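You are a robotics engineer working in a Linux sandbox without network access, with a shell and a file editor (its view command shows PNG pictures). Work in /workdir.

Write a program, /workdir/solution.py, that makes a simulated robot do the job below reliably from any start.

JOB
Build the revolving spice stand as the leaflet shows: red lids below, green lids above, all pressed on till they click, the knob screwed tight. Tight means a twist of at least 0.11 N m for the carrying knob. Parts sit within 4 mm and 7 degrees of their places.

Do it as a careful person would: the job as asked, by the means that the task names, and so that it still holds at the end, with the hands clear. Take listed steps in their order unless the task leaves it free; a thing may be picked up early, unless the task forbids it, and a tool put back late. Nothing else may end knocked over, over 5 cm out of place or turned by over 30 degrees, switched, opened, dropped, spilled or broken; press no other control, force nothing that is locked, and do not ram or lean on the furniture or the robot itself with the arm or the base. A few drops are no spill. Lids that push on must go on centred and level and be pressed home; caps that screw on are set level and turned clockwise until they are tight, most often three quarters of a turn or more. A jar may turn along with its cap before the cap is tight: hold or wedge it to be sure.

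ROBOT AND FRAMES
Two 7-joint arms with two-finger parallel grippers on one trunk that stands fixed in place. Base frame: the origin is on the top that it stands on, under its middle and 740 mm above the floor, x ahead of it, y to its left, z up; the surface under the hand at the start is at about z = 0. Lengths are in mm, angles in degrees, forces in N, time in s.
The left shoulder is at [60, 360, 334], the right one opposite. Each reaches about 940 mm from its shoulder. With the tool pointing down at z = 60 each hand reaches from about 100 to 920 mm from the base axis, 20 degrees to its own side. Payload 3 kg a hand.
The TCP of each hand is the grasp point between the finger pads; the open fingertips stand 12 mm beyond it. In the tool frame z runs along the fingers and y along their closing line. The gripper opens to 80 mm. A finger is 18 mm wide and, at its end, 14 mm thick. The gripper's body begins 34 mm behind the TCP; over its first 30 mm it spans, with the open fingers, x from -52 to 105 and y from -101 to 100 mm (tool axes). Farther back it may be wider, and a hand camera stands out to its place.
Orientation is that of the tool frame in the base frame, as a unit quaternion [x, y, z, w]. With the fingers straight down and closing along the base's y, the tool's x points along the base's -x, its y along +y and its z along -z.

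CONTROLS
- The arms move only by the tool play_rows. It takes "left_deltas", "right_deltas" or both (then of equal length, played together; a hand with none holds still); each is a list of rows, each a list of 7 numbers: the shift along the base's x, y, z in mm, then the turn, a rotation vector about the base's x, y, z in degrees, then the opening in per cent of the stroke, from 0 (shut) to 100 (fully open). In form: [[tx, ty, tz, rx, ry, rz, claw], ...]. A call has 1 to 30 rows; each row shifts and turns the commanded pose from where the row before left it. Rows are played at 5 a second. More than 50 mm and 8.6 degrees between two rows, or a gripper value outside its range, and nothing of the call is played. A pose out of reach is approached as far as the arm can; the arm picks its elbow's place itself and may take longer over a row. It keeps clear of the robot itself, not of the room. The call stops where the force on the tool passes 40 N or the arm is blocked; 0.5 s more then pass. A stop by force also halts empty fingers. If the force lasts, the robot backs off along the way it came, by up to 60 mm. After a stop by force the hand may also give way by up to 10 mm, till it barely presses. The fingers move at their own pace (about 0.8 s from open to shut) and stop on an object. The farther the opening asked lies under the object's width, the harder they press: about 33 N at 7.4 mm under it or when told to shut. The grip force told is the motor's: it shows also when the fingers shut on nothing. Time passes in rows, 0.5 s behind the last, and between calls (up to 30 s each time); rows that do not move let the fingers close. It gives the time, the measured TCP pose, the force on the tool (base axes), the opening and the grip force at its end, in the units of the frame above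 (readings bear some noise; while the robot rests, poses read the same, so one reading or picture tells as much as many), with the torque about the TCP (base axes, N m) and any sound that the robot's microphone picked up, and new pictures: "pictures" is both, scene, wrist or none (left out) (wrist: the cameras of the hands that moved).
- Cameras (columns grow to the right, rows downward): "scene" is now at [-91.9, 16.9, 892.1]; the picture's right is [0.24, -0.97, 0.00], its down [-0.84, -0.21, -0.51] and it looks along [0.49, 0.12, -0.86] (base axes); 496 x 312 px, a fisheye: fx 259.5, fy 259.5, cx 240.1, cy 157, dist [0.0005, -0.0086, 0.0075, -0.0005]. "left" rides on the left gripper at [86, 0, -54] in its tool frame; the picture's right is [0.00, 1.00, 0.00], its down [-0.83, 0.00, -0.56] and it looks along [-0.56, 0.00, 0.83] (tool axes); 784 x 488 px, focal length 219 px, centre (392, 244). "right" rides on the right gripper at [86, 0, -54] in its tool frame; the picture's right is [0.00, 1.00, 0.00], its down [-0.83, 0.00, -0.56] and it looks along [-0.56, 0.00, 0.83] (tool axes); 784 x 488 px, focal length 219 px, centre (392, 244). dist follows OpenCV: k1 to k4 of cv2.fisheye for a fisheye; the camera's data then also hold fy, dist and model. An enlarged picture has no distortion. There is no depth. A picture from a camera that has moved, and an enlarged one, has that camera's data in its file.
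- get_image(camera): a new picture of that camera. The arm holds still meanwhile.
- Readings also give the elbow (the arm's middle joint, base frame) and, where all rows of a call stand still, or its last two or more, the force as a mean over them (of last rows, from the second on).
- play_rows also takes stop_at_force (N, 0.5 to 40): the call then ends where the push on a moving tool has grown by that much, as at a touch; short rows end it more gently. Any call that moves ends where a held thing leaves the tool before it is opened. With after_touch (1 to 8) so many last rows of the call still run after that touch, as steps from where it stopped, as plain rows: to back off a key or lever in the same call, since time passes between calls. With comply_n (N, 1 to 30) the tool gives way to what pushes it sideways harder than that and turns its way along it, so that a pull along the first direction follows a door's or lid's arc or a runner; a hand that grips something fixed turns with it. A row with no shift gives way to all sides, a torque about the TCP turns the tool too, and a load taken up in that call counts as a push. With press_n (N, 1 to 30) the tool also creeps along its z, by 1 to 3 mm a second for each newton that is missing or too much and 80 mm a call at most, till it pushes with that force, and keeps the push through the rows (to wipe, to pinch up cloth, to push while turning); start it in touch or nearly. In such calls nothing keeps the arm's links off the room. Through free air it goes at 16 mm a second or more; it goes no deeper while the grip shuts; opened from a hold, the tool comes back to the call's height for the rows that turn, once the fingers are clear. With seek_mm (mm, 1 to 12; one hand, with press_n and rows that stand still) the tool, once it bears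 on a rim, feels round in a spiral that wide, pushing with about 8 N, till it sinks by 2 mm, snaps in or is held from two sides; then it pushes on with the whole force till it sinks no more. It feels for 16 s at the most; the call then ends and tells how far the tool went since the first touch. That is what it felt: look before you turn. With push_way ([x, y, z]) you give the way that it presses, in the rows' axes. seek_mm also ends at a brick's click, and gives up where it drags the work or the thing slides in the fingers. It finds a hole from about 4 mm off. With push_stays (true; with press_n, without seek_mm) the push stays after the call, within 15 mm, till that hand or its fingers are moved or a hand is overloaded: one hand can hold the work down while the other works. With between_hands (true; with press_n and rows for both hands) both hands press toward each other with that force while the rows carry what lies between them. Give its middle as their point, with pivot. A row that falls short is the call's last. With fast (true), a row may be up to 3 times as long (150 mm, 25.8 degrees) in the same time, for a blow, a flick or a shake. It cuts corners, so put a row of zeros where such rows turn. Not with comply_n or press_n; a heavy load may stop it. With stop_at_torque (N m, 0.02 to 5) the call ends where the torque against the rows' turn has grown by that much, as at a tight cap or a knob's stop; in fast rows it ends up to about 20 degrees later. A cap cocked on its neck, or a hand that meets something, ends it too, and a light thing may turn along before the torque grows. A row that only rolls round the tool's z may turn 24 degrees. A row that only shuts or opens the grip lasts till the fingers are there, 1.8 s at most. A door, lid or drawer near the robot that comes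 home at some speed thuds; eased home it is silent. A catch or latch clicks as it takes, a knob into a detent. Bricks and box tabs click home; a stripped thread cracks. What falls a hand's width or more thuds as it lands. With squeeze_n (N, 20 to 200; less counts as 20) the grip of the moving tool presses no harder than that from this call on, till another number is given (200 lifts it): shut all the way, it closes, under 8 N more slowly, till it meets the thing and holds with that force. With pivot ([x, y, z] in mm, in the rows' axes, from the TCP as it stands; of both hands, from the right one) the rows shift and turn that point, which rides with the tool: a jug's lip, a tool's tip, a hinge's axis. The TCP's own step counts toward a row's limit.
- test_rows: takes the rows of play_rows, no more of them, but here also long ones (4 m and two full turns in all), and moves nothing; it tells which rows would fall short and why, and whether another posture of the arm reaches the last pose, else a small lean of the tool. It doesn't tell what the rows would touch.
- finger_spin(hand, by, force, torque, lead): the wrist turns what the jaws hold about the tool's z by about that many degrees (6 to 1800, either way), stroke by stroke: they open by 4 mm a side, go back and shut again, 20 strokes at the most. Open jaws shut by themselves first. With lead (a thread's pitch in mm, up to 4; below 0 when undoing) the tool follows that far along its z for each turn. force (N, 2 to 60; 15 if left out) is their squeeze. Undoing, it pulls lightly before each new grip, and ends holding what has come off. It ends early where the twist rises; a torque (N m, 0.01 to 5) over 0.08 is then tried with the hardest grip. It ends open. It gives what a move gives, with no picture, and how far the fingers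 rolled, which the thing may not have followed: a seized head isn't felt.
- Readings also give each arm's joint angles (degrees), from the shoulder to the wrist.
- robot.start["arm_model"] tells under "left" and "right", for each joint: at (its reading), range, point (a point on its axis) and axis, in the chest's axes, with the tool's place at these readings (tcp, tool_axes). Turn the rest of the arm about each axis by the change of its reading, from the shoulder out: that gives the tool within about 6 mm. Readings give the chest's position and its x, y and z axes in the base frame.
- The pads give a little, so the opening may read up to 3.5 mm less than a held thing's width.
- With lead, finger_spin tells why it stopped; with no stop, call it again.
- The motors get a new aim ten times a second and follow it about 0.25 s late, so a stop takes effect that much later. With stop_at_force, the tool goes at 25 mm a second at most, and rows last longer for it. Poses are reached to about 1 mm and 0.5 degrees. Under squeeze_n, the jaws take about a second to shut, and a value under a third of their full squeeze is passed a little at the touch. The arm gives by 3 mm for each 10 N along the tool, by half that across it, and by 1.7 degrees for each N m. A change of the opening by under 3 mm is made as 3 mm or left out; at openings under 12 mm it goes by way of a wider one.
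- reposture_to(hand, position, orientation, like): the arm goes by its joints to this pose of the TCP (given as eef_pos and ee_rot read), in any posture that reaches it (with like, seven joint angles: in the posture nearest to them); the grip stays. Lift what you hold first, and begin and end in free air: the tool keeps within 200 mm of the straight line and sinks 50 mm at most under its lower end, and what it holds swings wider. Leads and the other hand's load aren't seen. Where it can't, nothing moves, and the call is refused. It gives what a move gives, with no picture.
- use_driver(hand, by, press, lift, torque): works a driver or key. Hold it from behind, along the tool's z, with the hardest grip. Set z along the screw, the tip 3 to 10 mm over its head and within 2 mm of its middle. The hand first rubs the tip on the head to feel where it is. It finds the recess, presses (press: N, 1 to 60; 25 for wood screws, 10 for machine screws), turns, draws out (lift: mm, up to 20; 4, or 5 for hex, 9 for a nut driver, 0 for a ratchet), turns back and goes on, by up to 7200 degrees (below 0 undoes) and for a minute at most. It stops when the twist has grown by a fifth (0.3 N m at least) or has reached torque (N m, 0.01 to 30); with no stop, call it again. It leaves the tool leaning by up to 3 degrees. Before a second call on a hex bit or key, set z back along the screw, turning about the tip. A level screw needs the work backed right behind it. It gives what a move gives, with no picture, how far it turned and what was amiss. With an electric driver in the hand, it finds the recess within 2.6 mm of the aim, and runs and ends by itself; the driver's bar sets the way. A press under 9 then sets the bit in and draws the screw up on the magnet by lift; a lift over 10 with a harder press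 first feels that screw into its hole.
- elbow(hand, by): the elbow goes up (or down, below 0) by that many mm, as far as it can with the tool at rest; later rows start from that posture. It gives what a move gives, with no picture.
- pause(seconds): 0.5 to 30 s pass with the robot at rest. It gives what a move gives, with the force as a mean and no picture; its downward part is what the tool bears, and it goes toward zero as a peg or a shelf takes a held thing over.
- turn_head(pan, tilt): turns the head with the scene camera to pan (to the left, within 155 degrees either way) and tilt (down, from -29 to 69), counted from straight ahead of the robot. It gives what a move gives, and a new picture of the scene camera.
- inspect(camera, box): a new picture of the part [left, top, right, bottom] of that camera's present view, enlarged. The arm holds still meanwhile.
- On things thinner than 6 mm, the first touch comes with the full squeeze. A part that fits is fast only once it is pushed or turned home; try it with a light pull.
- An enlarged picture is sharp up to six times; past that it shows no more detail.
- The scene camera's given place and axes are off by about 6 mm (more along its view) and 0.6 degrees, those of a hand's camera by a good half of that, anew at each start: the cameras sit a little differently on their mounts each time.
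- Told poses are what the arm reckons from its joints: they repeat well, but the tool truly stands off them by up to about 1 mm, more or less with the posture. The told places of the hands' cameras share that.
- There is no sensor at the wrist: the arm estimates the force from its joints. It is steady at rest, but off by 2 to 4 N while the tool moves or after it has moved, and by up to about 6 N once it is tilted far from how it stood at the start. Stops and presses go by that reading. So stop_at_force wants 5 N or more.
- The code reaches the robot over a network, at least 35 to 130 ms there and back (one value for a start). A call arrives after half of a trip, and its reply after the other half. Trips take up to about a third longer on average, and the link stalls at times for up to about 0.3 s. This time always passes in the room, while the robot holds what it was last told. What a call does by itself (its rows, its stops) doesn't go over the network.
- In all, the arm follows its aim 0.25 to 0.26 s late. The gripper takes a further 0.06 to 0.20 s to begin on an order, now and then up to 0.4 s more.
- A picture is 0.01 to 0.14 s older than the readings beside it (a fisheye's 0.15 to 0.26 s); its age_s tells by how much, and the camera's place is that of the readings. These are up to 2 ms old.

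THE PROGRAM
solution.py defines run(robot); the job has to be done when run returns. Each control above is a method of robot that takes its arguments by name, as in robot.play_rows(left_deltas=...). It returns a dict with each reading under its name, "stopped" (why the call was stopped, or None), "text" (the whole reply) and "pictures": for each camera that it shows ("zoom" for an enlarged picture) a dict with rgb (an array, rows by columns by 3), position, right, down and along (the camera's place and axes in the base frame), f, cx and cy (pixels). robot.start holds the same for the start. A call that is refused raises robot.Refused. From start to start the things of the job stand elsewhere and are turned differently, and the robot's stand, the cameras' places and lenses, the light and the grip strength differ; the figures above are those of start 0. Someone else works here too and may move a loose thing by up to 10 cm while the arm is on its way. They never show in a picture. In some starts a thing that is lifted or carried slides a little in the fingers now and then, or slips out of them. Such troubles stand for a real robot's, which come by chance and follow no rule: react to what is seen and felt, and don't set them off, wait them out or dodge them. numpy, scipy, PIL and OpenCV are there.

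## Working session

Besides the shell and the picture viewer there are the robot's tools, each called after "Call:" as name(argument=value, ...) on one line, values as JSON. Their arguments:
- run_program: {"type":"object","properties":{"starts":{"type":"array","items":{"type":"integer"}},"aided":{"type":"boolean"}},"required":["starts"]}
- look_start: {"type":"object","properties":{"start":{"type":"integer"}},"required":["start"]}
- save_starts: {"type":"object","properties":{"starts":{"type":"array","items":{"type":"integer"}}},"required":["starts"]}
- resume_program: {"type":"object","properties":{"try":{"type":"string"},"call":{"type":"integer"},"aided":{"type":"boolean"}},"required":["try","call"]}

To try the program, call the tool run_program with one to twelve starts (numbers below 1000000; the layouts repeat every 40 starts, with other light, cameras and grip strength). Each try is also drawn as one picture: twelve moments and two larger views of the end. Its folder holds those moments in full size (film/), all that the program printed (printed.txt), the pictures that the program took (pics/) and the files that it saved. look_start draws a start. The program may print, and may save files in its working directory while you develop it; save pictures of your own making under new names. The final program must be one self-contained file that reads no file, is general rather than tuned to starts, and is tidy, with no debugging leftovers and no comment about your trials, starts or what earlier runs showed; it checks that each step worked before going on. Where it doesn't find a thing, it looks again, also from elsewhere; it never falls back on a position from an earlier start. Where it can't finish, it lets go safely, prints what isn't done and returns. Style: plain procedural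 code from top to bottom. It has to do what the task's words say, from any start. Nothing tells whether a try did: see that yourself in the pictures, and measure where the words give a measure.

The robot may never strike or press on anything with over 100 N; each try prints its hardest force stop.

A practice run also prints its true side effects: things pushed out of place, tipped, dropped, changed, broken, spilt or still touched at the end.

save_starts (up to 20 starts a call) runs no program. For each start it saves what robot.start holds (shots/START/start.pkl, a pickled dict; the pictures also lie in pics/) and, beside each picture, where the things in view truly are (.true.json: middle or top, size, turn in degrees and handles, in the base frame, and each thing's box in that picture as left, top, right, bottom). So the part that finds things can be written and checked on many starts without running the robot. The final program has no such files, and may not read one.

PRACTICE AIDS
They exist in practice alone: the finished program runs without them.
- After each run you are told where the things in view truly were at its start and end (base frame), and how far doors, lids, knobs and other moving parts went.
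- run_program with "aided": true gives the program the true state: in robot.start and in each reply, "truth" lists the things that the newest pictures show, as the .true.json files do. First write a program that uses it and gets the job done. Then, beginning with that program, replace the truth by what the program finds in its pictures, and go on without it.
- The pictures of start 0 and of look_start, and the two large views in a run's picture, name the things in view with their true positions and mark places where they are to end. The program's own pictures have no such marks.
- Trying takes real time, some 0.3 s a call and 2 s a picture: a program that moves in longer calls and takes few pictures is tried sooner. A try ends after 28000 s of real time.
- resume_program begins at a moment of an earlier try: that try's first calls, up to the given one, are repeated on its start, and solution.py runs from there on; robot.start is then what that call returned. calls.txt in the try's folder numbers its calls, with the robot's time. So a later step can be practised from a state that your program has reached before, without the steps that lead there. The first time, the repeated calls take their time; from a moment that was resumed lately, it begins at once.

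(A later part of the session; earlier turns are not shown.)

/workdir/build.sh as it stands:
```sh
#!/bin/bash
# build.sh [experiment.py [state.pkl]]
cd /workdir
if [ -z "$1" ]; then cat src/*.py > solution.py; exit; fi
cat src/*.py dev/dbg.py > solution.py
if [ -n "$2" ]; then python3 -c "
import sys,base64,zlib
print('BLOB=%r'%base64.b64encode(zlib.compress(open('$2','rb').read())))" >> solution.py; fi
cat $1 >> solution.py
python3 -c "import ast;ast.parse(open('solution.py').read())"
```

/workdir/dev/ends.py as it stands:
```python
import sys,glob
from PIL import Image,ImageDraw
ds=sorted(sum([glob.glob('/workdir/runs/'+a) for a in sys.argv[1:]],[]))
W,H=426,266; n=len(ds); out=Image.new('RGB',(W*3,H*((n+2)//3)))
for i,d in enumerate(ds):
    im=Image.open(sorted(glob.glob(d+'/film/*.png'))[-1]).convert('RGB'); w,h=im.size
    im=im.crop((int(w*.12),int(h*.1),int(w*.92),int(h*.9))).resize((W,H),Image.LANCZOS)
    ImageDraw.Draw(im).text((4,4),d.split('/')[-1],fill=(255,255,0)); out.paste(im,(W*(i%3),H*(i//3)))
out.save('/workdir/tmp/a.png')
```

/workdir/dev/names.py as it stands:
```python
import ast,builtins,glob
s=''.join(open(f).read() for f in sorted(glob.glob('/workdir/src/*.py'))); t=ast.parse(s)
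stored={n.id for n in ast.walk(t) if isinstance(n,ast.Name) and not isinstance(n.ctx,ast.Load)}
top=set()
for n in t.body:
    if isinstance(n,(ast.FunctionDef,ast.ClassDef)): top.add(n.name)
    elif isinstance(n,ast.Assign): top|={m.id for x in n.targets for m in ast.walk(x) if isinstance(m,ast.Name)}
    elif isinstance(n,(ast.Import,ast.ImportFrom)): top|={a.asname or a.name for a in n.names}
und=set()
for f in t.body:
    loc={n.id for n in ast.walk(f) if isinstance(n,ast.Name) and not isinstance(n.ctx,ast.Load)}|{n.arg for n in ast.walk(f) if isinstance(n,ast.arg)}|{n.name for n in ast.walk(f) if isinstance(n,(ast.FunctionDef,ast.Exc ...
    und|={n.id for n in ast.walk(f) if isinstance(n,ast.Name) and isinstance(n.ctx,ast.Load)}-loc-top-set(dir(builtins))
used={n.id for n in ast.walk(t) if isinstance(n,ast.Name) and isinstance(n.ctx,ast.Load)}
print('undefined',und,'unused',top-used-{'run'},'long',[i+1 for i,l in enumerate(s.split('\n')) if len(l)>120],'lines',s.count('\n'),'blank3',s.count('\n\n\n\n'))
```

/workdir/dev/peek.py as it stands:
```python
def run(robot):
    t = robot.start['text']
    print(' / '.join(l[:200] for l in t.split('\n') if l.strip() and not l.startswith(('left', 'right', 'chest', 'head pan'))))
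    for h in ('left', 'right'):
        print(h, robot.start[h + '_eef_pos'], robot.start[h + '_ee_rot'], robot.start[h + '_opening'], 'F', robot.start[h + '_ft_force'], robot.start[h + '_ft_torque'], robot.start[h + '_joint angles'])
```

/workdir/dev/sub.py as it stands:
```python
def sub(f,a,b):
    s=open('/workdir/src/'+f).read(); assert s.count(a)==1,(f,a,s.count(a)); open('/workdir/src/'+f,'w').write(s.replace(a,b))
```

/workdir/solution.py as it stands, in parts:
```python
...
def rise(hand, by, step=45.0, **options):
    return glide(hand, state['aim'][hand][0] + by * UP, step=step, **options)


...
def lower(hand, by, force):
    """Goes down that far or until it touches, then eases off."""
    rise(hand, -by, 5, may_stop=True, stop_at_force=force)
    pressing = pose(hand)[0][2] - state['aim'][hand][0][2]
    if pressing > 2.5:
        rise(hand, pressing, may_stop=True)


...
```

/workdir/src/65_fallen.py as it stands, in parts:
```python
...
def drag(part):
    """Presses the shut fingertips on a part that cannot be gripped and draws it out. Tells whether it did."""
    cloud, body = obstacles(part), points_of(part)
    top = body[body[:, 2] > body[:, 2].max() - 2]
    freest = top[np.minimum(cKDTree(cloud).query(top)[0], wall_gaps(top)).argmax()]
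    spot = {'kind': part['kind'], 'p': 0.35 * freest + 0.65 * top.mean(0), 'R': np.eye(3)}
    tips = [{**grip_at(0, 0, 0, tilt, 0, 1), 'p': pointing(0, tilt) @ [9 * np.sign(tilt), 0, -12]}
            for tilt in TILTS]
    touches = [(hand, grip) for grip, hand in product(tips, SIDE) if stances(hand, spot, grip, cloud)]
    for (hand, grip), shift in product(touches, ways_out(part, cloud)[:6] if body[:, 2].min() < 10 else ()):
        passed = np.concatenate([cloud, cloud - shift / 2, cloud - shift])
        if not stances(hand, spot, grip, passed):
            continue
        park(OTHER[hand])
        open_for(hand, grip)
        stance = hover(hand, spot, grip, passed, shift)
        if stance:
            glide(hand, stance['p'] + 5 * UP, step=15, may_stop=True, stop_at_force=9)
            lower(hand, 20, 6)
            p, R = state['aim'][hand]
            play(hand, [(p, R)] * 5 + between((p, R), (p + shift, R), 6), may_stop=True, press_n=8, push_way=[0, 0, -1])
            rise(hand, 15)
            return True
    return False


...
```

```bash
cd /workdir; python3 dev/ends.py '084_*'; python3 - <<'E'
L=[l.split() for l in open('/workdir/runs/084_start248/calls.txt')]
g=[i for i,l in enumerate(L) if l[3]=='get_image']; firsts=[i for a,i in zip([-99]+g,g) if i-a>30][1:]
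print(firsts)
i=firsts[0]; print(' '.join('%s:%s:%s'%(l[0],l[1],l[3][:4]) for l in L[i-26:i+1]))
E
```

```text
[645]
620:772.9:test 621:777.3:play 622:777.4:insp 623:777.8:insp 624:778.0:insp 625:779.4:play 626:781.1:play 627:782.4:play 628:783.4:play 629:784.5:play 630:784.6:insp 631:790.6:test 632:793.8:play 633:793.9:insp 634:797.0:test 635:802.9:play 636:803.9:repo 637:807.3:play 638:808.2:play 639:811.5:play 640:812.3:play 641:813.1:play 642:814.5:play 643:814.6:test 644:818.0:play 645:819.8:repo 646:819.9:get_
```

View /workdir/tmp/a.png

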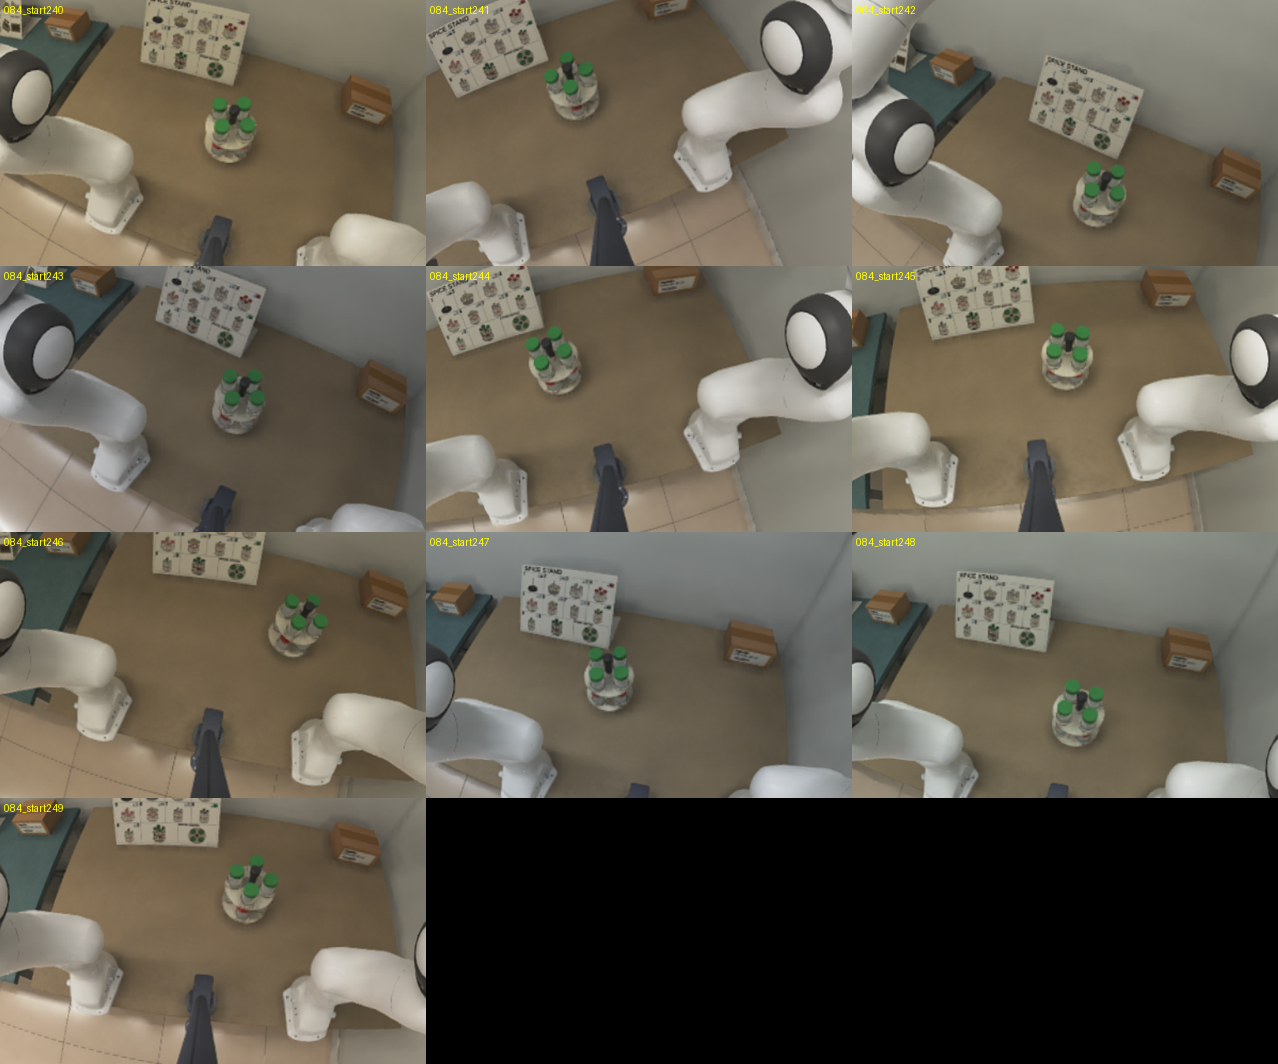

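```bash
cd /workdir; cp dev/peek.py solution.py
```

```text
(no output)
```

Call:
resume_program(try="084_start248", call=639, aided=true)

```text
start 248: the program ran to its end; ended at 812 s after 0 calls; force stops 1, the hardest at 40 N; side effects: none; picture: runs/085_start248/film.png
truly, at the start (base frame, mm): spice stand foot middle [309.0, -16.0, 81.0], turned -177.0 degrees; jar carousel middle [497.0, 267.0, 15.0], turned -178.0 degrees; spice jar middle [362.0, 474.0, 34.0], turned -158.0 degrees; spice jar middle [538.0, 413.0, 34.0], turned 54.0 degrees; spice jar middle [272.0, 529.0, 34.0], turned -150.0 degrees; spice jar middle [420.0, 575.0, 34.0], turned 4.0 degrees; jar carousel middle [492.0, -133.0, 15.0], turned -90.0 degrees; spice jar middle [273.0, -166.0, 34.0], turned -65.0 degrees; spice jar middle [632.0, -139.0, 34.0], turned -145.0 degrees; spice jar middle [386.0, -398.0, 34.0], turned -166.0 degrees; spice jar middle [479.0, -390.0, 34.0], turned 125.0 degrees; spacer tube middle [116.0, -151.0, 35.0], turned 79.0 degrees; jar lid middle [481.0, 3.0, 9.0], turned -31.0 degrees; jar lid middle [128.0, -46.0, 9.0], turned -116.0 degrees; jar lid middle [346.0, 282.0, 9.0], turned -60.0 degrees; jar lid middle [241.0, -347.0, 9.0], turned 58.0 degrees
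truly, at the end (base frame, mm): spice stand foot middle [309.0, -16.0, 81.0], turned -177.0 degrees; jar carousel middle [310.0, -16.0, 135.0], turned 172.0 degrees; spice jar middle [353.0, 16.0, 158.0], turned 118.0 degrees; spice jar middle [340.0, -60.0, 58.0], turned 73.0 degrees; spice jar middle [267.0, -48.0, 158.0], turned 38.0 degrees; spice jar middle [342.0, -58.0, 158.0], turned -80.0 degrees; jar carousel middle [310.0, -16.0, 35.0], turned 170.0 degrees; spice jar middle [278.0, 27.0, 158.0], turned 120.0 degrees; spice jar middle [266.0, -47.0, 58.0], turned -170.0 degrees; jar lid middle [266.0, -47.0, 91.0], turned -86.0 degrees; jar lid middle [340.0, -60.0, 91.0], turned 169.0 degrees; jar lid middle [267.0, -48.0, 191.0], turned 10.0 degrees; jar lid middle [353.0, 16.0, 191.0], turned -67.0 degrees; jar lid middle [342.0, -58.0, 191.0], turned 121.0 degrees; jar lid middle [278.0, 27.0, 191.0], turned -179.0 degrees
t: 811.5 / stops so far: 1, the hardest at 40 N
left [140.5, 75.0, 35.4] [0.369, 0.893, 0.098, -0.239] 1.2 F [-1.7, -1.9, 0.1] [0.2, -0.27, -0.12] [62.1, 14.7, 7.1, 154.3, 16.2, 39.8, 9.4]
right [472.2, -359.9, 783.4] [-0.367, 0.894, -0.099, 0.238] 61.1 F [0.4, 0.9, -0.3] [-0.07, -0.24, -0.01] [0.8, -24.9, -0.4, 84.8, -0.5, 90.2, -44.4]
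```

Call:
resume_program(try="084_start248", call=637, aided=true)

```text
start 248: the program ran to its end; ended at 807 s after 0 calls; force stops 0; side effects: none; picture: runs/086_start248/film.png
truly, at the start (base frame, mm): spice stand foot middle [309.0, -16.0, 81.0], turned -177.0 degrees; jar carousel middle [497.0, 267.0, 15.0], turned -178.0 degrees; spice jar middle [362.0, 474.0, 34.0], turned -158.0 degrees; spice jar middle [538.0, 413.0, 34.0], turned 54.0 degrees; spice jar middle [272.0, 529.0, 34.0], turned -150.0 degrees; spice jar middle [420.0, 575.0, 34.0], turned 4.0 degrees; jar carousel middle [492.0, -133.0, 15.0], turned -90.0 degrees; spice jar middle [273.0, -166.0, 34.0], turned -65.0 degrees; spice jar middle [632.0, -139.0, 34.0], turned -145.0 degrees; spice jar middle [386.0, -398.0, 34.0], turned -166.0 degrees; spice jar middle [479.0, -390.0, 34.0], turned 125.0 degrees; spacer tube middle [116.0, -151.0, 35.0], turned 79.0 degrees; jar lid middle [481.0, 3.0, 9.0], turned -31.0 degrees; jar lid middle [128.0, -46.0, 9.0], turned -116.0 degrees; jar lid middle [346.0, 282.0, 9.0], turned -60.0 degrees; jar lid middle [241.0, -347.0, 9.0], turned 58.0 degrees
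truly, at the end (base frame, mm): spice stand foot middle [309.0, -16.0, 81.0], turned -177.0 degrees; jar carousel middle [310.0, -16.0, 135.0], turned 172.0 degrees; spice jar middle [353.0, 16.0, 158.0], turned 118.0 degrees; spice jar middle [340.0, -60.0, 58.0], turned 73.0 degrees; spice jar middle [267.0, -48.0, 158.0], turned 38.0 degrees; spice jar middle [342.0, -58.0, 158.0], turned -80.0 degrees; jar carousel middle [310.0, -16.0, 35.0], turned 170.0 degrees; spice jar middle [278.0, 27.0, 158.0], turned 120.0 degrees; spice jar middle [266.0, -47.0, 58.0], turned -170.0 degrees; jar lid middle [266.0, -47.0, 91.0], turned -86.0 degrees; jar lid middle [340.0, -60.0, 91.0], turned 169.0 degrees; jar lid middle [267.0, -48.0, 191.0], turned 10.0 degrees; jar lid middle [353.0, 16.0, 191.0], turned -67.0 degrees; jar lid middle [342.0, -58.0, 191.0], turned 121.0 degrees; jar lid middle [278.0, 27.0, 191.0], turned -179.0 degrees; carrying knob middle [141.0, 51.0, 15.0], turned 38.0 degrees
t: 807.3
left [118.0, 36.2, 48.4] [0.369, 0.893, 0.098, -0.239] 1.2 F [-1.4, -1.3, 1.3] [0.19, -0.36, -0.14] [65.0, 14.9, 9.1, 149.7, 17.6, 43.4, 13.6]
right [472.2, -359.9, 783.4] [-0.367, 0.894, -0.099, 0.238] 61.1 F [0.1, 0.2, -0.2] [-0.01, -0.25, 0.06] [0.8, -24.9, -0.4, 84.8, -0.5, 90.2, -44.4]
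```

```bash
cd /workdir/dev; python3 - <<'E'
from sub import sub
sub('65_fallen.py','''            lower(hand, 20, 6)
''','''            rise(hand, -20, 2, may_stop=True, stop_at_force=6)
''')
E
cd ..; cp -r src src_bak16; ./build.sh; python3 dev/names.py; grep -c 'development only' solution.py
```

```text
undefined set() unused set() long [] lines 2017 blank3 0
0
```

Call:
run_program(starts=[250,251,252,253,254,255,256,257,258,259])

```text
start 250: the program ran to its end; ended at 1809 s after 1349 calls; force stops 0; side effects: none; picture: runs/087_start250/film.png
truly, at the start (base frame, mm): spice stand foot middle [376.0, -143.0, 81.0], turned -169.0 degrees; jar carousel middle [411.0, 58.0, 15.0], turned -88.0 degrees; spice jar middle [285.0, 188.0, 34.0], turned -156.0 degrees; spice jar middle [337.0, 312.0, 34.0], turned 74.0 degrees; spice jar middle [549.0, 271.0, 34.0], turned -72.0 degrees; spice jar middle [359.0, 207.0, 34.0], turned -56.0 degrees; jar carousel middle [657.0, -234.0, 15.0], turned -6.0 degrees; spice jar middle [509.0, -488.0, 34.0], turned 151.0 degrees; spice jar middle [351.0, -476.0, 34.0], turned 38.0 degrees; spice jar middle [542.0, -395.0, 34.0], turned -106.0 degrees; spice jar middle [511.0, -591.0, 34.0], turned 180.0 degrees; spacer tube middle [188.0, -193.0, 35.0], turned 147.0 degrees; jar lid middle [213.0, 304.0, 9.0], turned 174.0 degrees; jar lid middle [275.0, -4.0, 9.0], turned -132.0 degrees; jar lid middle [157.0, -128.0, 9.0], turned -104.0 degrees; jar lid middle [354.0, -562.0, 9.0], turned 143.0 degrees
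truly, at the end (base frame, mm): jar carousel middle [376.0, -143.0, 35.0], turned 168.0 degrees; spice jar middle [347.0, -99.0, 58.0], turned -3.0 degrees; spice jar middle [350.0, -95.0, 158.0], turned 72.0 degrees; spice jar middle [401.0, -189.0, 158.0], turned -96.0 degrees; spice jar middle [331.0, -172.0, 58.0], turned -143.0 degrees; jar carousel middle [375.0, -142.0, 135.0], turned -16.0 degrees; spice jar middle [405.0, -188.0, 58.0], turned 77.0 degrees; spice jar middle [329.0, -168.0, 158.0], turned 81.0 degrees; spice jar middle [420.0, -114.0, 58.0], turned -93.0 degrees; spice jar middle [422.0, -116.0, 158.0], turned -136.0 degrees; jar lid middle [347.0, -99.0, 91.0], turned -109.0 degrees; jar lid middle [405.0, -188.0, 91.0], turned 159.0 degrees; jar lid middle [401.0, -189.0, 191.0], turned 69.0 degrees; jar lid middle [350.0, -95.0, 191.0], turned -153.0 degrees; jar lid middle [329.0, -168.0, 191.0], turned -85.0 degrees; jar lid middle [422.0, -116.0, 191.0], turned -161.0 degrees
Looking again: the carousel is not where it was.
Looking again: the left hand lost its load.
Looking again: the left hand lost its load.
Looking again: the left hand lost its load.
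Looking again: the left hand lost its load.
Looking again: the left hand stopped short: stopped in row 1 (left hand): the held thing left the tool; the commanded pose is now the measured one.
The stand is built and its knob is tight.

start 251: the program ran to its end; ended at 1070 s after 739 calls; force stops 0; side effects: none; picture: runs/087_start251/film.png
truly, at the start (base frame, mm): spice stand foot middle [386.0, -35.0, 81.0], turned -83.0 degrees; jar carousel middle [436.0, 173.0, 15.0], turned -102.0 degrees; spice jar middle [530.0, -120.0, 34.0], turned 155.0 degrees; spice jar middle [337.0, 418.0, 34.0], turned -70.0 degrees; spice jar middle [528.0, 443.0, 34.0], turned -101.0 degrees; spice jar middle [513.0, 350.0, 34.0], turned 175.0 degrees; jar carousel middle [510.0, -261.0, 15.0], turned -95.0 degrees; spice jar middle [268.0, -509.0, 34.0], turned -39.0 degrees; spice jar middle [362.0, -473.0, 34.0], turned -16.0 degrees; spice jar middle [583.0, -550.0, 34.0], turned -28.0 degrees; spice jar middle [669.0, -375.0, 34.0], turned -27.0 degrees; spacer tube middle [541.0, 34.0, 35.0], turned -133.0 degrees; jar lid middle [217.0, 85.0, 9.0], turned -122.0 degrees; jar lid middle [200.0, -80.0, 9.0], turned 18.0 degrees; jar lid middle [249.0, 162.0, 9.0], turned -70.0 degrees; jar lid middle [227.0, -192.0, 9.0], turned -123.0 degrees
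truly, at the end (base frame, mm): spice stand foot middle [385.0, -35.0, 81.0], turned -83.0 degrees; jar carousel middle [385.0, -36.0, 35.0], turned 33.0 degrees; spice jar middle [333.0, -23.0, 58.0], turned 83.0 degrees; spice jar middle [375.0, -88.0, 158.0], turned -52.0 degrees; spice jar middle [397.0, 17.0, 58.0], turned -145.0 degrees; spice jar middle [374.0, -87.0, 58.0], turned 148.0 degrees; jar carousel middle [385.0, -35.0, 135.0], turned -55.0 degrees; spice jar middle [438.0, -43.0, 158.0], turned -21.0 degrees; spice jar middle [332.0, -25.0, 158.0], turned 123.0 degrees; spice jar middle [394.0, 18.0, 158.0], turned 67.0 degrees; spice jar middle [437.0, -46.0, 58.0], turned 33.0 degrees; spacer tube middle [385.0, -35.0, 85.0], turned -125.0 degrees; jar lid middle [437.0, -46.0, 91.0], turned 134.0 degrees; jar lid middle [397.0, 17.0, 91.0], turned 155.0 degrees; jar lid middle [374.0, -87.0, 91.0], turned -69.0 degrees; jar lid middle [333.0, -23.0, 91.0], turned -165.0 degrees
The stand is built and its knob is tight.

start 252: the program ran to its end; ended at 1336 s after 905 calls; force stops 0; side effects: none; picture: runs/087_start252/film.png
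truly, at the start (base frame, mm): spice stand foot middle [335.0, -25.0, 81.0], turned -99.0 degrees; jar carousel middle [438.0, 165.0, 15.0], turned -98.0 degrees; spice jar middle [374.0, 355.0, 34.0], turned 112.0 degrees; spice jar middle [282.0, 333.0, 34.0], turned 128.0 degrees; spice jar middle [217.0, 141.0, 34.0], turned -84.0 degrees; spice jar middle [191.0, 260.0, 34.0], turned -174.0 degrees; jar carousel middle [430.0, -224.0, 15.0], turned -84.0 degrees; spice jar middle [328.0, -529.0, 34.0], turned -139.0 degrees; spice jar middle [434.0, -481.0, 34.0], turned 11.0 degrees; spice jar middle [447.0, -372.0, 34.0], turned 170.0 degrees; spice jar middle [238.0, -363.0, 34.0], turned 170.0 degrees; spacer tube middle [469.0, -49.0, 35.0], turned 111.0 degrees; jar lid middle [112.0, 131.0, 9.0], turned 139.0 degrees; jar lid middle [188.0, -282.0, 9.0], turned -75.0 degrees; jar lid middle [137.0, -129.0, 9.0], turned 12.0 degrees; jar lid middle [552.0, -62.0, 9.0], turned -86.0 degrees
truly, at the end (base frame, mm): spice stand foot middle [335.0, -25.0, 81.0], turned -99.0 degrees; jar carousel middle [334.0, -25.0, 135.0], turned -86.0 degrees; spice jar middle [375.0, -63.0, 58.0], turned -51.0 degrees; spice jar middle [299.0, -65.0, 58.0], turned -6.0 degrees; spice jar middle [374.0, -59.0, 158.0], turned 174.0 degrees; jar carousel middle [335.0, -26.0, 35.0], turned -178.0 degrees; spice jar middle [294.0, 10.0, 158.0], turned 13.0 degrees; spice jar middle [370.0, 16.0, 158.0], turned 60.0 degrees; spice jar middle [296.0, 11.0, 58.0], turned -159.0 degrees; spice jar middle [299.0, -65.0, 158.0], turned 97.0 degrees; jar lid middle [375.0, -63.0, 91.0], turned 46.0 degrees; jar lid middle [299.0, -65.0, 91.0], turned 141.0 degrees; jar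 lid middle [294.0, 10.0, 191.0], turned 136.0 degrees; jar lid middle [299.0, -65.0, 191.0], turned -48.0 degrees; jar lid middle [374.0, -59.0, 191.0], turned -60.0 degrees; jar lid middle [370.0, 16.0, 191.0], turned -49.0 degrees
Looking again: the jar has moved.
Looking again: the knob has moved.
The stand is built and its knob is tight.

start 253: the program ran to its end; ended at 1245 s after 878 calls; force stops 0; side effects: none; picture: runs/087_start253/film.png
truly, at the start (base frame, mm): spice stand foot middle [443.0, -240.0, 81.0], turned 85.0 degrees; jar carousel middle [457.0, -13.0, 15.0], turned -86.0 degrees; spice jar middle [410.0, 129.0, 34.0], turned -9.0 degrees; spice jar middle [530.0, 123.0, 34.0], turned 14.0 degrees; spice jar middle [339.0, 202.0, 34.0], turned -131.0 degrees; spice jar middle [389.0, 277.0, 34.0], turned -109.0 degrees; jar carousel middle [504.0, -414.0, 15.0], turned -89.0 degrees; spice jar middle [441.0, -563.0, 34.0], turned 77.0 degrees; spice jar middle [321.0, -568.0, 34.0], turned 119.0 degrees; spice jar middle [695.0, -447.0, 34.0], turned -18.0 degrees; spice jar middle [305.0, -465.0, 34.0], turned 105.0 degrees; spacer tube middle [146.0, -138.0, 35.0], turned 148.0 degrees; jar lid middle [304.0, -330.0, 9.0], turned 48.0 degrees; jar lid middle [571.0, -270.0, 9.0], turned 70.0 degrees; jar lid middle [153.0, 136.0, 9.0], turned -108.0 degrees; jar lid middle [202.0, -347.0, 9.0], turned 115.0 degrees
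truly, at the end (base frame, mm): spice stand foot middle [443.0, -240.0, 81.0], turned 85.0 degrees; jar carousel middle [443.0, -239.0, 35.0], turned 18.0 degrees; spice jar middle [394.0, -214.0, 58.0], turned -135.0 degrees; spice jar middle [492.0, -263.0, 158.0], turned 151.0 degrees; jar carousel middle [444.0, -239.0, 135.0], turned -72.0 degrees; spice jar middle [468.0, -192.0, 158.0], turned 126.0 degrees; spice jar middle [395.0, -215.0, 158.0], turned 152.0 degrees; spice jar middle [467.0, -191.0, 58.0], turned 46.0 degrees; spice jar middle [419.0, -286.0, 158.0], turned 40.0 degrees; jar lid middle [467.0, -191.0, 91.0], turned 81.0 degrees; jar lid middle [394.0, -214.0, 91.0], turned -89.0 degrees; jar lid middle [395.0, -215.0, 191.0], turned 157.0 degrees; jar lid middle [492.0, -263.0, 191.0], turned 26.0 degrees; jar lid middle [419.0, -286.0, 191.0], turned -92.0 degrees; jar lid middle [468.0, -192.0, 191.0], turned -178.0 degrees; carrying knob middle [443.0, -240.0, 189.0], turned 56.0 degrees
Looking again: the right hand lost its load.
The stand is built and its knob is tight.

start 254: the program ran to its end; ended at 1146 s after 760 calls; force stops 0; side effects: none; picture: runs/087_start254/film.png
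truly, at the start (base frame, mm): spice stand foot middle [468.0, 85.0, 81.0], turned -88.0 degrees; jar carousel middle [477.0, 259.0, 15.0], turned -88.0 degrees; spice jar middle [116.0, 154.0, 34.0], turned -173.0 degrees; spice jar middle [261.0, 294.0, 34.0], turned -1.0 degrees; spice jar middle [393.0, 514.0, 34.0], turned -48.0 degrees; jar carousel middle [532.0, -116.0, 15.0], turned -62.0 degrees; spice jar middle [643.0, -301.0, 34.0], turned -1.0 degrees; spice jar middle [557.0, -323.0, 34.0], turned 180.0 degrees; spice jar middle [373.0, -212.0, 34.0], turned 63.0 degrees; spice jar middle [242.0, -278.0, 34.0], turned -93.0 degrees; spacer tube middle [293.0, -164.0, 35.0], turned -134.0 degrees; jar lid middle [337.0, 297.0, 9.0], turned 15.0 degrees; jar lid middle [205.0, 198.0, 9.0], turned 95.0 degrees; jar lid middle [226.0, 77.0, 9.0], turned -128.0 degrees; jar lid middle [169.0, -245.0, 9.0], turned 52.0 degrees; jar lid middle [254.0, -39.0, 9.0], turned 67.0 degrees
truly, at the end (base frame, mm): spice stand foot middle [468.0, 85.0, 81.0], turned -88.0 degrees; jar carousel middle [468.0, 85.0, 135.0], turned -57.0 degrees; spice jar middle [415.0, 96.0, 158.0], turned 12.0 degrees; spice jar middle [456.0, 34.0, 58.0], turned -58.0 degrees; spice jar middle [416.0, 96.0, 58.0], turned 164.0 degrees; spice jar middle [457.0, 33.0, 158.0], turned -113.0 degrees; jar carousel middle [468.0, 86.0, 35.0], turned -57.0 degrees; spice jar middle [521.0, 75.0, 158.0], turned 165.0 degrees; spice jar middle [520.0, 75.0, 58.0], turned 167.0 degrees; spice jar middle [479.0, 138.0, 58.0], turned 82.0 degrees; spice jar middle [479.0, 138.0, 158.0], turned -45.0 degrees; spacer tube middle [468.0, 85.0, 85.0], turned -94.0 degrees; jar lid middle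 [479.0, 138.0, 91.0], turned 3.0 degrees; jar lid middle [520.0, 75.0, 91.0], turned -53.0 degrees; jar lid middle [416.0, 96.0, 91.0], turned -52.0 degrees; jar lid middle [456.0, 34.0, 91.0], turned -53.0 degrees
The stand is built and its knob is tight.

start 255: the program ran to its end; ended at 1450 s after 1039 calls; force stops 0; side effects: none; picture: runs/087_start255/film.png
truly, at the start (base frame, mm): spice stand foot middle [377.0, -126.0, 81.0], turned -75.0 degrees; jar carousel middle [486.0, 84.0, 15.0], turned -91.0 degrees; spice jar middle [294.0, 128.0, 34.0], turned 172.0 degrees; spice jar middle [371.0, 221.0, 34.0], turned 90.0 degrees; spice jar middle [369.0, 436.0, 34.0], turned 123.0 degrees; spice jar middle [523.0, 217.0, 34.0], turned 171.0 degrees; jar carousel middle [545.0, -360.0, 15.0], turned 97.0 degrees; spice jar middle [221.0, -260.0, 34.0], turned -14.0 degrees; spice jar middle [400.0, -432.0, 34.0], turned 159.0 degrees; spice jar middle [214.0, -342.0, 34.0], turned 11.0 degrees; spice jar middle [546.0, -532.0, 34.0], turned 92.0 degrees; spacer tube middle [202.0, -18.0, 35.0], turned 124.0 degrees; jar lid middle [127.0, 113.0, 9.0], turned 125.0 degrees; jar lid middle [547.0, -74.0, 9.0], turned 130.0 degrees; jar lid middle [236.0, 290.0, 9.0], turned 53.0 degrees; jar lid middle [191.0, -147.0, 9.0], turned -176.0 degrees
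truly, at the end (base frame, mm): spice stand foot middle [377.0, -126.0, 81.0], turned -76.0 degrees; jar carousel middle [377.0, -127.0, 35.0], turned 165.0 degrees; spice jar middle [351.0, -80.0, 58.0], turned -38.0 degrees; spice jar middle [332.0, -154.0, 158.0], turned 157.0 degrees; spice jar middle [331.0, -153.0, 58.0], turned 85.0 degrees; jar carousel middle [378.0, -126.0, 135.0], turned 77.0 degrees; spice jar middle [405.0, -172.0, 158.0], turned 17.0 degrees; spice jar middle [350.0, -81.0, 158.0], turned -24.0 degrees; spice jar middle [423.0, -98.0, 158.0], turned 43.0 degrees; spice jar middle [405.0, -172.0, 58.0], turned 31.0 degrees; jar lid middle [351.0, -80.0, 91.0], turned 169.0 degrees; jar lid middle [405.0, -172.0, 91.0], turned -95.0 degrees; jar lid middle [423.0, -98.0, 191.0], turned -154.0 degrees; jar lid middle [350.0, -81.0, 191.0], turned 88.0 degrees; jar lid middle [332.0, -154.0, 191.0], turned -52.0 degrees; jar lid middle [405.0, -172.0, 191.0], turned 81.0 degrees
Looking again: the carousel is not where it was.
Looking again: the right hand lost its load.
Looking again: the left hand lost its load.
The stand is built and its knob is tight.

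start 256: the program ran to its end; ended at 1184 s after 825 calls; force stops 0; side effects: none; picture: runs/087_start256/film.png
truly, at the start (base frame, mm): spice stand foot middle [385.0, -7.0, 81.0], turned -93.0 degrees; jar carousel middle [485.0, 260.0, 15.0], turned -90.0 degrees; spice jar middle [444.0, 424.0, 34.0], turned -151.0 degrees; spice jar middle [320.0, 521.0, 34.0], turned 95.0 degrees; spice jar middle [374.0, 429.0, 34.0], turned 177.0 degrees; jar carousel middle [638.0, -112.0, 15.0], turned 2.0 degrees; spice jar middle [495.0, -172.0, 34.0], turned 21.0 degrees; spice jar middle [452.0, -420.0, 34.0], turned 56.0 degrees; spice jar middle [366.0, -179.0, 34.0], turned 65.0 degrees; spice jar middle [309.0, -429.0, 34.0], turned -40.0 degrees; spacer tube middle [487.0, 126.0, 35.0], turned 12.0 degrees; jar lid middle [157.0, 128.0, 9.0], turned 109.0 degrees; jar lid middle [292.0, -285.0, 9.0], turned 136.0 degrees; jar lid middle [351.0, 235.0, 9.0], turned 128.0 degrees; jar lid middle [273.0, 169.0, 9.0], turned 89.0 degrees; jar lid middle [209.0, 4.0, 9.0], turned -69.0 degrees
truly, at the end (base frame, mm): jar carousel middle [385.0, -7.0, 135.0], turned 32.0 degrees; spice jar middle [372.0, -60.0, 58.0], turned 73.0 degrees; spice jar middle [436.0, -20.0, 158.0], turned 63.0 degrees; spice jar middle [397.0, 44.0, 158.0], turned 118.0 degrees; spice jar middle [372.0, -59.0, 158.0], turned -175.0 degrees; jar carousel middle [385.0, -7.0, 35.0], turned 31.0 degrees; spice jar middle [437.0, -21.0, 58.0], turned 96.0 degrees; spice jar middle [333.0, 5.0, 58.0], turned 4.0 degrees; spice jar middle [332.0, 4.0, 158.0], turned 34.0 degrees; jar lid middle [372.0, -60.0, 91.0], turned 3.0 degrees; jar lid middle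 [372.0, -59.0, 191.0], turned -39.0 degrees; jar lid middle [332.0, 4.0, 191.0], turned -56.0 degrees; jar lid middle [397.0, 44.0, 191.0], turned 134.0 degrees; jar lid middle [436.0, -20.0, 191.0], turned 55.0 degrees; carrying knob middle [385.0, -7.0, 189.0], turned 78.0 degrees
Looking again: the left hand lost its load.
The stand is built and its knob is tight.

start 257: the program ran to its end; ended at 1171 s after 823 calls; force stops 0; side effects: none; picture: runs/087_start257/film.png
truly, at the start (base frame, mm): spice stand foot middle [402.0, -14.0, 81.0], turned -96.0 degrees; jar carousel middle [485.0, 160.0, 15.0], turned -90.0 degrees; spice jar middle [266.0, 25.0, 34.0], turned 80.0 degrees; spice jar middle [396.0, 301.0, 34.0], turned 8.0 degrees; spice jar middle [495.0, 307.0, 34.0], turned 4.0 degrees; spice jar middle [229.0, 306.0, 34.0], turned 132.0 degrees; jar carousel middle [624.0, -204.0, 15.0], turned -171.0 degrees; spice jar middle [427.0, -419.0, 34.0], turned -58.0 degrees; spice jar middle [230.0, -265.0, 34.0], turned -19.0 degrees; spice jar middle [277.0, -458.0, 34.0], turned -24.0 degrees; spice jar middle [398.0, -513.0, 34.0], turned -62.0 degrees; spacer tube middle [473.0, -206.0, 35.0], turned -17.0 degrees; jar lid middle [173.0, -17.0, 9.0], turned -138.0 degrees; jar lid middle [530.0, -36.0, 9.0], turned -35.0 degrees; jar lid middle [328.0, 473.0, 9.0], turned -128.0 degrees; jar lid middle [578.0, -404.0, 9.0], turned 40.0 degrees
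truly, at the end (base frame, mm): spice stand foot middle [402.0, -15.0, 81.0], turned -97.0 degrees; jar carousel middle [402.0, -15.0, 135.0], turned 155.0 degrees; spice jar middle [453.0, 1.0, 58.0], turned 22.0 degrees; spice jar middle [387.0, 38.0, 58.0], turned 9.0 degrees; spice jar middle [350.0, -30.0, 58.0], turned -84.0 degrees; spice jar middle [452.0, 3.0, 158.0], turned 152.0 degrees; jar carousel middle [402.0, -14.0, 35.0], turned -119.0 degrees; spice jar middle [351.0, -34.0, 158.0], turned -37.0 degrees; spice jar middle [420.0, -66.0, 158.0], turned 31.0 degrees; spice jar middle [383.0, 36.0, 158.0], turned 100.0 degrees; spice jar middle [417.0, -65.0, 58.0], turned -88.0 degrees; spacer tube middle [402.0, -15.0, 85.0], turned 0.0 degrees; jar lid middle [387.0, 38.0, 91.0], turned 119.0 degrees; jar lid middle [417.0, -65.0, 91.0], turned -93.0 degrees; jar lid middle [350.0, -30.0, 91.0], turned 98.0 degrees; jar lid middle [453.0, 1.0, 91.0], turned 102.0 degrees
Looking again: the fingers did not close on the red lid.
The stand is built and its knob is tight.

start 258: the program ran to its end; ended at 1188 s after 823 calls; force stops 0; side effects: none; picture: runs/087_start258/film.png
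truly, at the start (base frame, mm): spice stand foot middle [375.0, -123.0, 81.0], turned -83.0 degrees; jar carousel middle [488.0, 70.0, 15.0], turned -95.0 degrees; spice jar middle [354.0, 85.0, 34.0], turned -172.0 degrees; spice jar middle [166.0, 212.0, 34.0], turned 84.0 degrees; spice jar middle [491.0, 327.0, 34.0], turned 158.0 degrees; spice jar middle [349.0, 338.0, 34.0], turned -82.0 degrees; jar carousel middle [592.0, -306.0, 15.0], turned -3.0 degrees; spice jar middle [353.0, -417.0, 34.0], turned 143.0 degrees; spice jar middle [321.0, -613.0, 34.0], turned -171.0 degrees; spice jar middle [535.0, -522.0, 34.0], turned 132.0 degrees; spice jar middle [434.0, -466.0, 34.0], turned -170.0 degrees; spacer tube middle [462.0, -230.0, 35.0], turned -89.0 degrees; jar lid middle [233.0, -91.0, 9.0], turned -23.0 degrees; jar lid middle [523.0, -77.0, 9.0], turned -81.0 degrees; jar lid middle [433.0, 251.0, 9.0], turned -122.0 degrees; jar lid middle [424.0, -559.0, 9.0], turned -76.0 degrees
truly, at the end (base frame, mm): spice stand foot middle [375.0, -122.0, 81.0], turned -84.0 degrees; jar carousel middle [375.0, -122.0, 35.0], turned 165.0 degrees; spice jar middle [346.0, -78.0, 158.0], turned -142.0 degrees; spice jar middle [420.0, -93.0, 158.0], turned 24.0 degrees; spice jar middle [402.0, -169.0, 58.0], turned 111.0 degrees; spice jar middle [348.0, -76.0, 58.0], turned -37.0 degrees; jar carousel middle [375.0, -122.0, 135.0], turned -12.0 degrees; spice jar middle [328.0, -148.0, 58.0], turned -143.0 degrees; spice jar middle [404.0, -168.0, 158.0], turned -48.0 degrees; spice jar middle [329.0, -151.0, 158.0], turned -136.0 degrees; spacer tube middle [375.0, -123.0, 85.0], turned -15.0 degrees; jar lid middle [402.0, -169.0, 91.0], turned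 -70.0 degrees; jar lid middle [348.0, -76.0, 91.0], turned 99.0 degrees; jar lid middle [421.0, -95.0, 91.0], turned 179.0 degrees; jar lid middle [328.0, -148.0, 91.0], turned -76.0 degrees; jar lid middle [346.0, -78.0, 191.0], turned 83.0 degrees
Looking again: the red lid is not where it was.
The stand is built and its knob is tight.

start 259: the program ran to its end; ended at 1418 s after 1015 calls; force stops 0; side effects: none; picture: runs/087_start259/film.png
truly, at the start (base frame, mm): spice stand foot middle [353.0, 73.0, 81.0], turned -96.0 degrees; jar carousel middle [484.0, 291.0, 15.0], turned -124.0 degrees; spice jar middle [313.0, 234.0, 34.0], turned 83.0 degrees; spice jar middle [331.0, 422.0, 34.0], turned -176.0 degrees; spice jar middle [454.0, 503.0, 34.0], turned -89.0 degrees; spice jar middle [530.0, 478.0, 34.0], turned 45.0 degrees; jar carousel middle [567.0, -119.0, 15.0], turned 106.0 degrees; spice jar middle [122.0, -118.0, 34.0], turned 102.0 degrees; spice jar middle [386.0, -209.0, 34.0], turned 128.0 degrees; spice jar middle [329.0, -104.0, 34.0], turned -60.0 degrees; spice jar middle [550.0, -335.0, 34.0], turned -60.0 degrees; spacer tube middle [119.0, 49.0, 35.0], turned -74.0 degrees; jar lid middle [218.0, 118.0, 9.0], turned 169.0 degrees; jar lid middle [501.0, 114.0, 9.0], turned 175.0 degrees; jar lid middle [449.0, -398.0, 9.0], turned 61.0 degrees; jar lid middle [285.0, -316.0, 9.0], turned -67.0 degrees
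truly, at the end (base frame, mm): spice stand foot middle [353.0, 73.0, 81.0], turned -97.0 degrees; jar carousel middle [353.0, 73.0, 135.0], turned -132.0 degrees; spice jar middle [407.0, 75.0, 58.0], turned 10.0 degrees; spice jar middle [300.0, 70.0, 58.0], turned 112.0 degrees; spice jar middle [350.0, 128.0, 158.0], turned -147.0 degrees; spice jar middle [406.0, 77.0, 158.0], turned 48.0 degrees; jar carousel middle [354.0, 73.0, 35.0], turned 47.0 degrees; spice jar middle [299.0, 70.0, 158.0], turned -16.0 degrees; spice jar middle [356.0, 19.0, 158.0], turned -23.0 degrees; spice jar middle [356.0, 19.0, 58.0], turned 31.0 degrees; jar lid middle [356.0, 19.0, 91.0], turned -122.0 degrees; jar lid middle [406.0, 77.0, 191.0], turned -34.0 degrees; jar lid middle [356.0, 19.0, 191.0], turned 179.0 degrees; jar lid middle [350.0, 128.0, 191.0], turned -84.0 degrees; jar lid middle [299.0, 70.0, 191.0], turned 172.0 degrees; carrying knob middle [353.0, 73.0, 189.0], turned 96.0 degrees
Looking again: the right hand lost its load.
Looking again: the left hand lost its load.
The stand is built and its knob is tight.
```

```bash
cd /workdir; python3 dev/ends.py '087_*'; cmp solution.py runs/087_start250/solution.py && echo same
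```

```text
same
```

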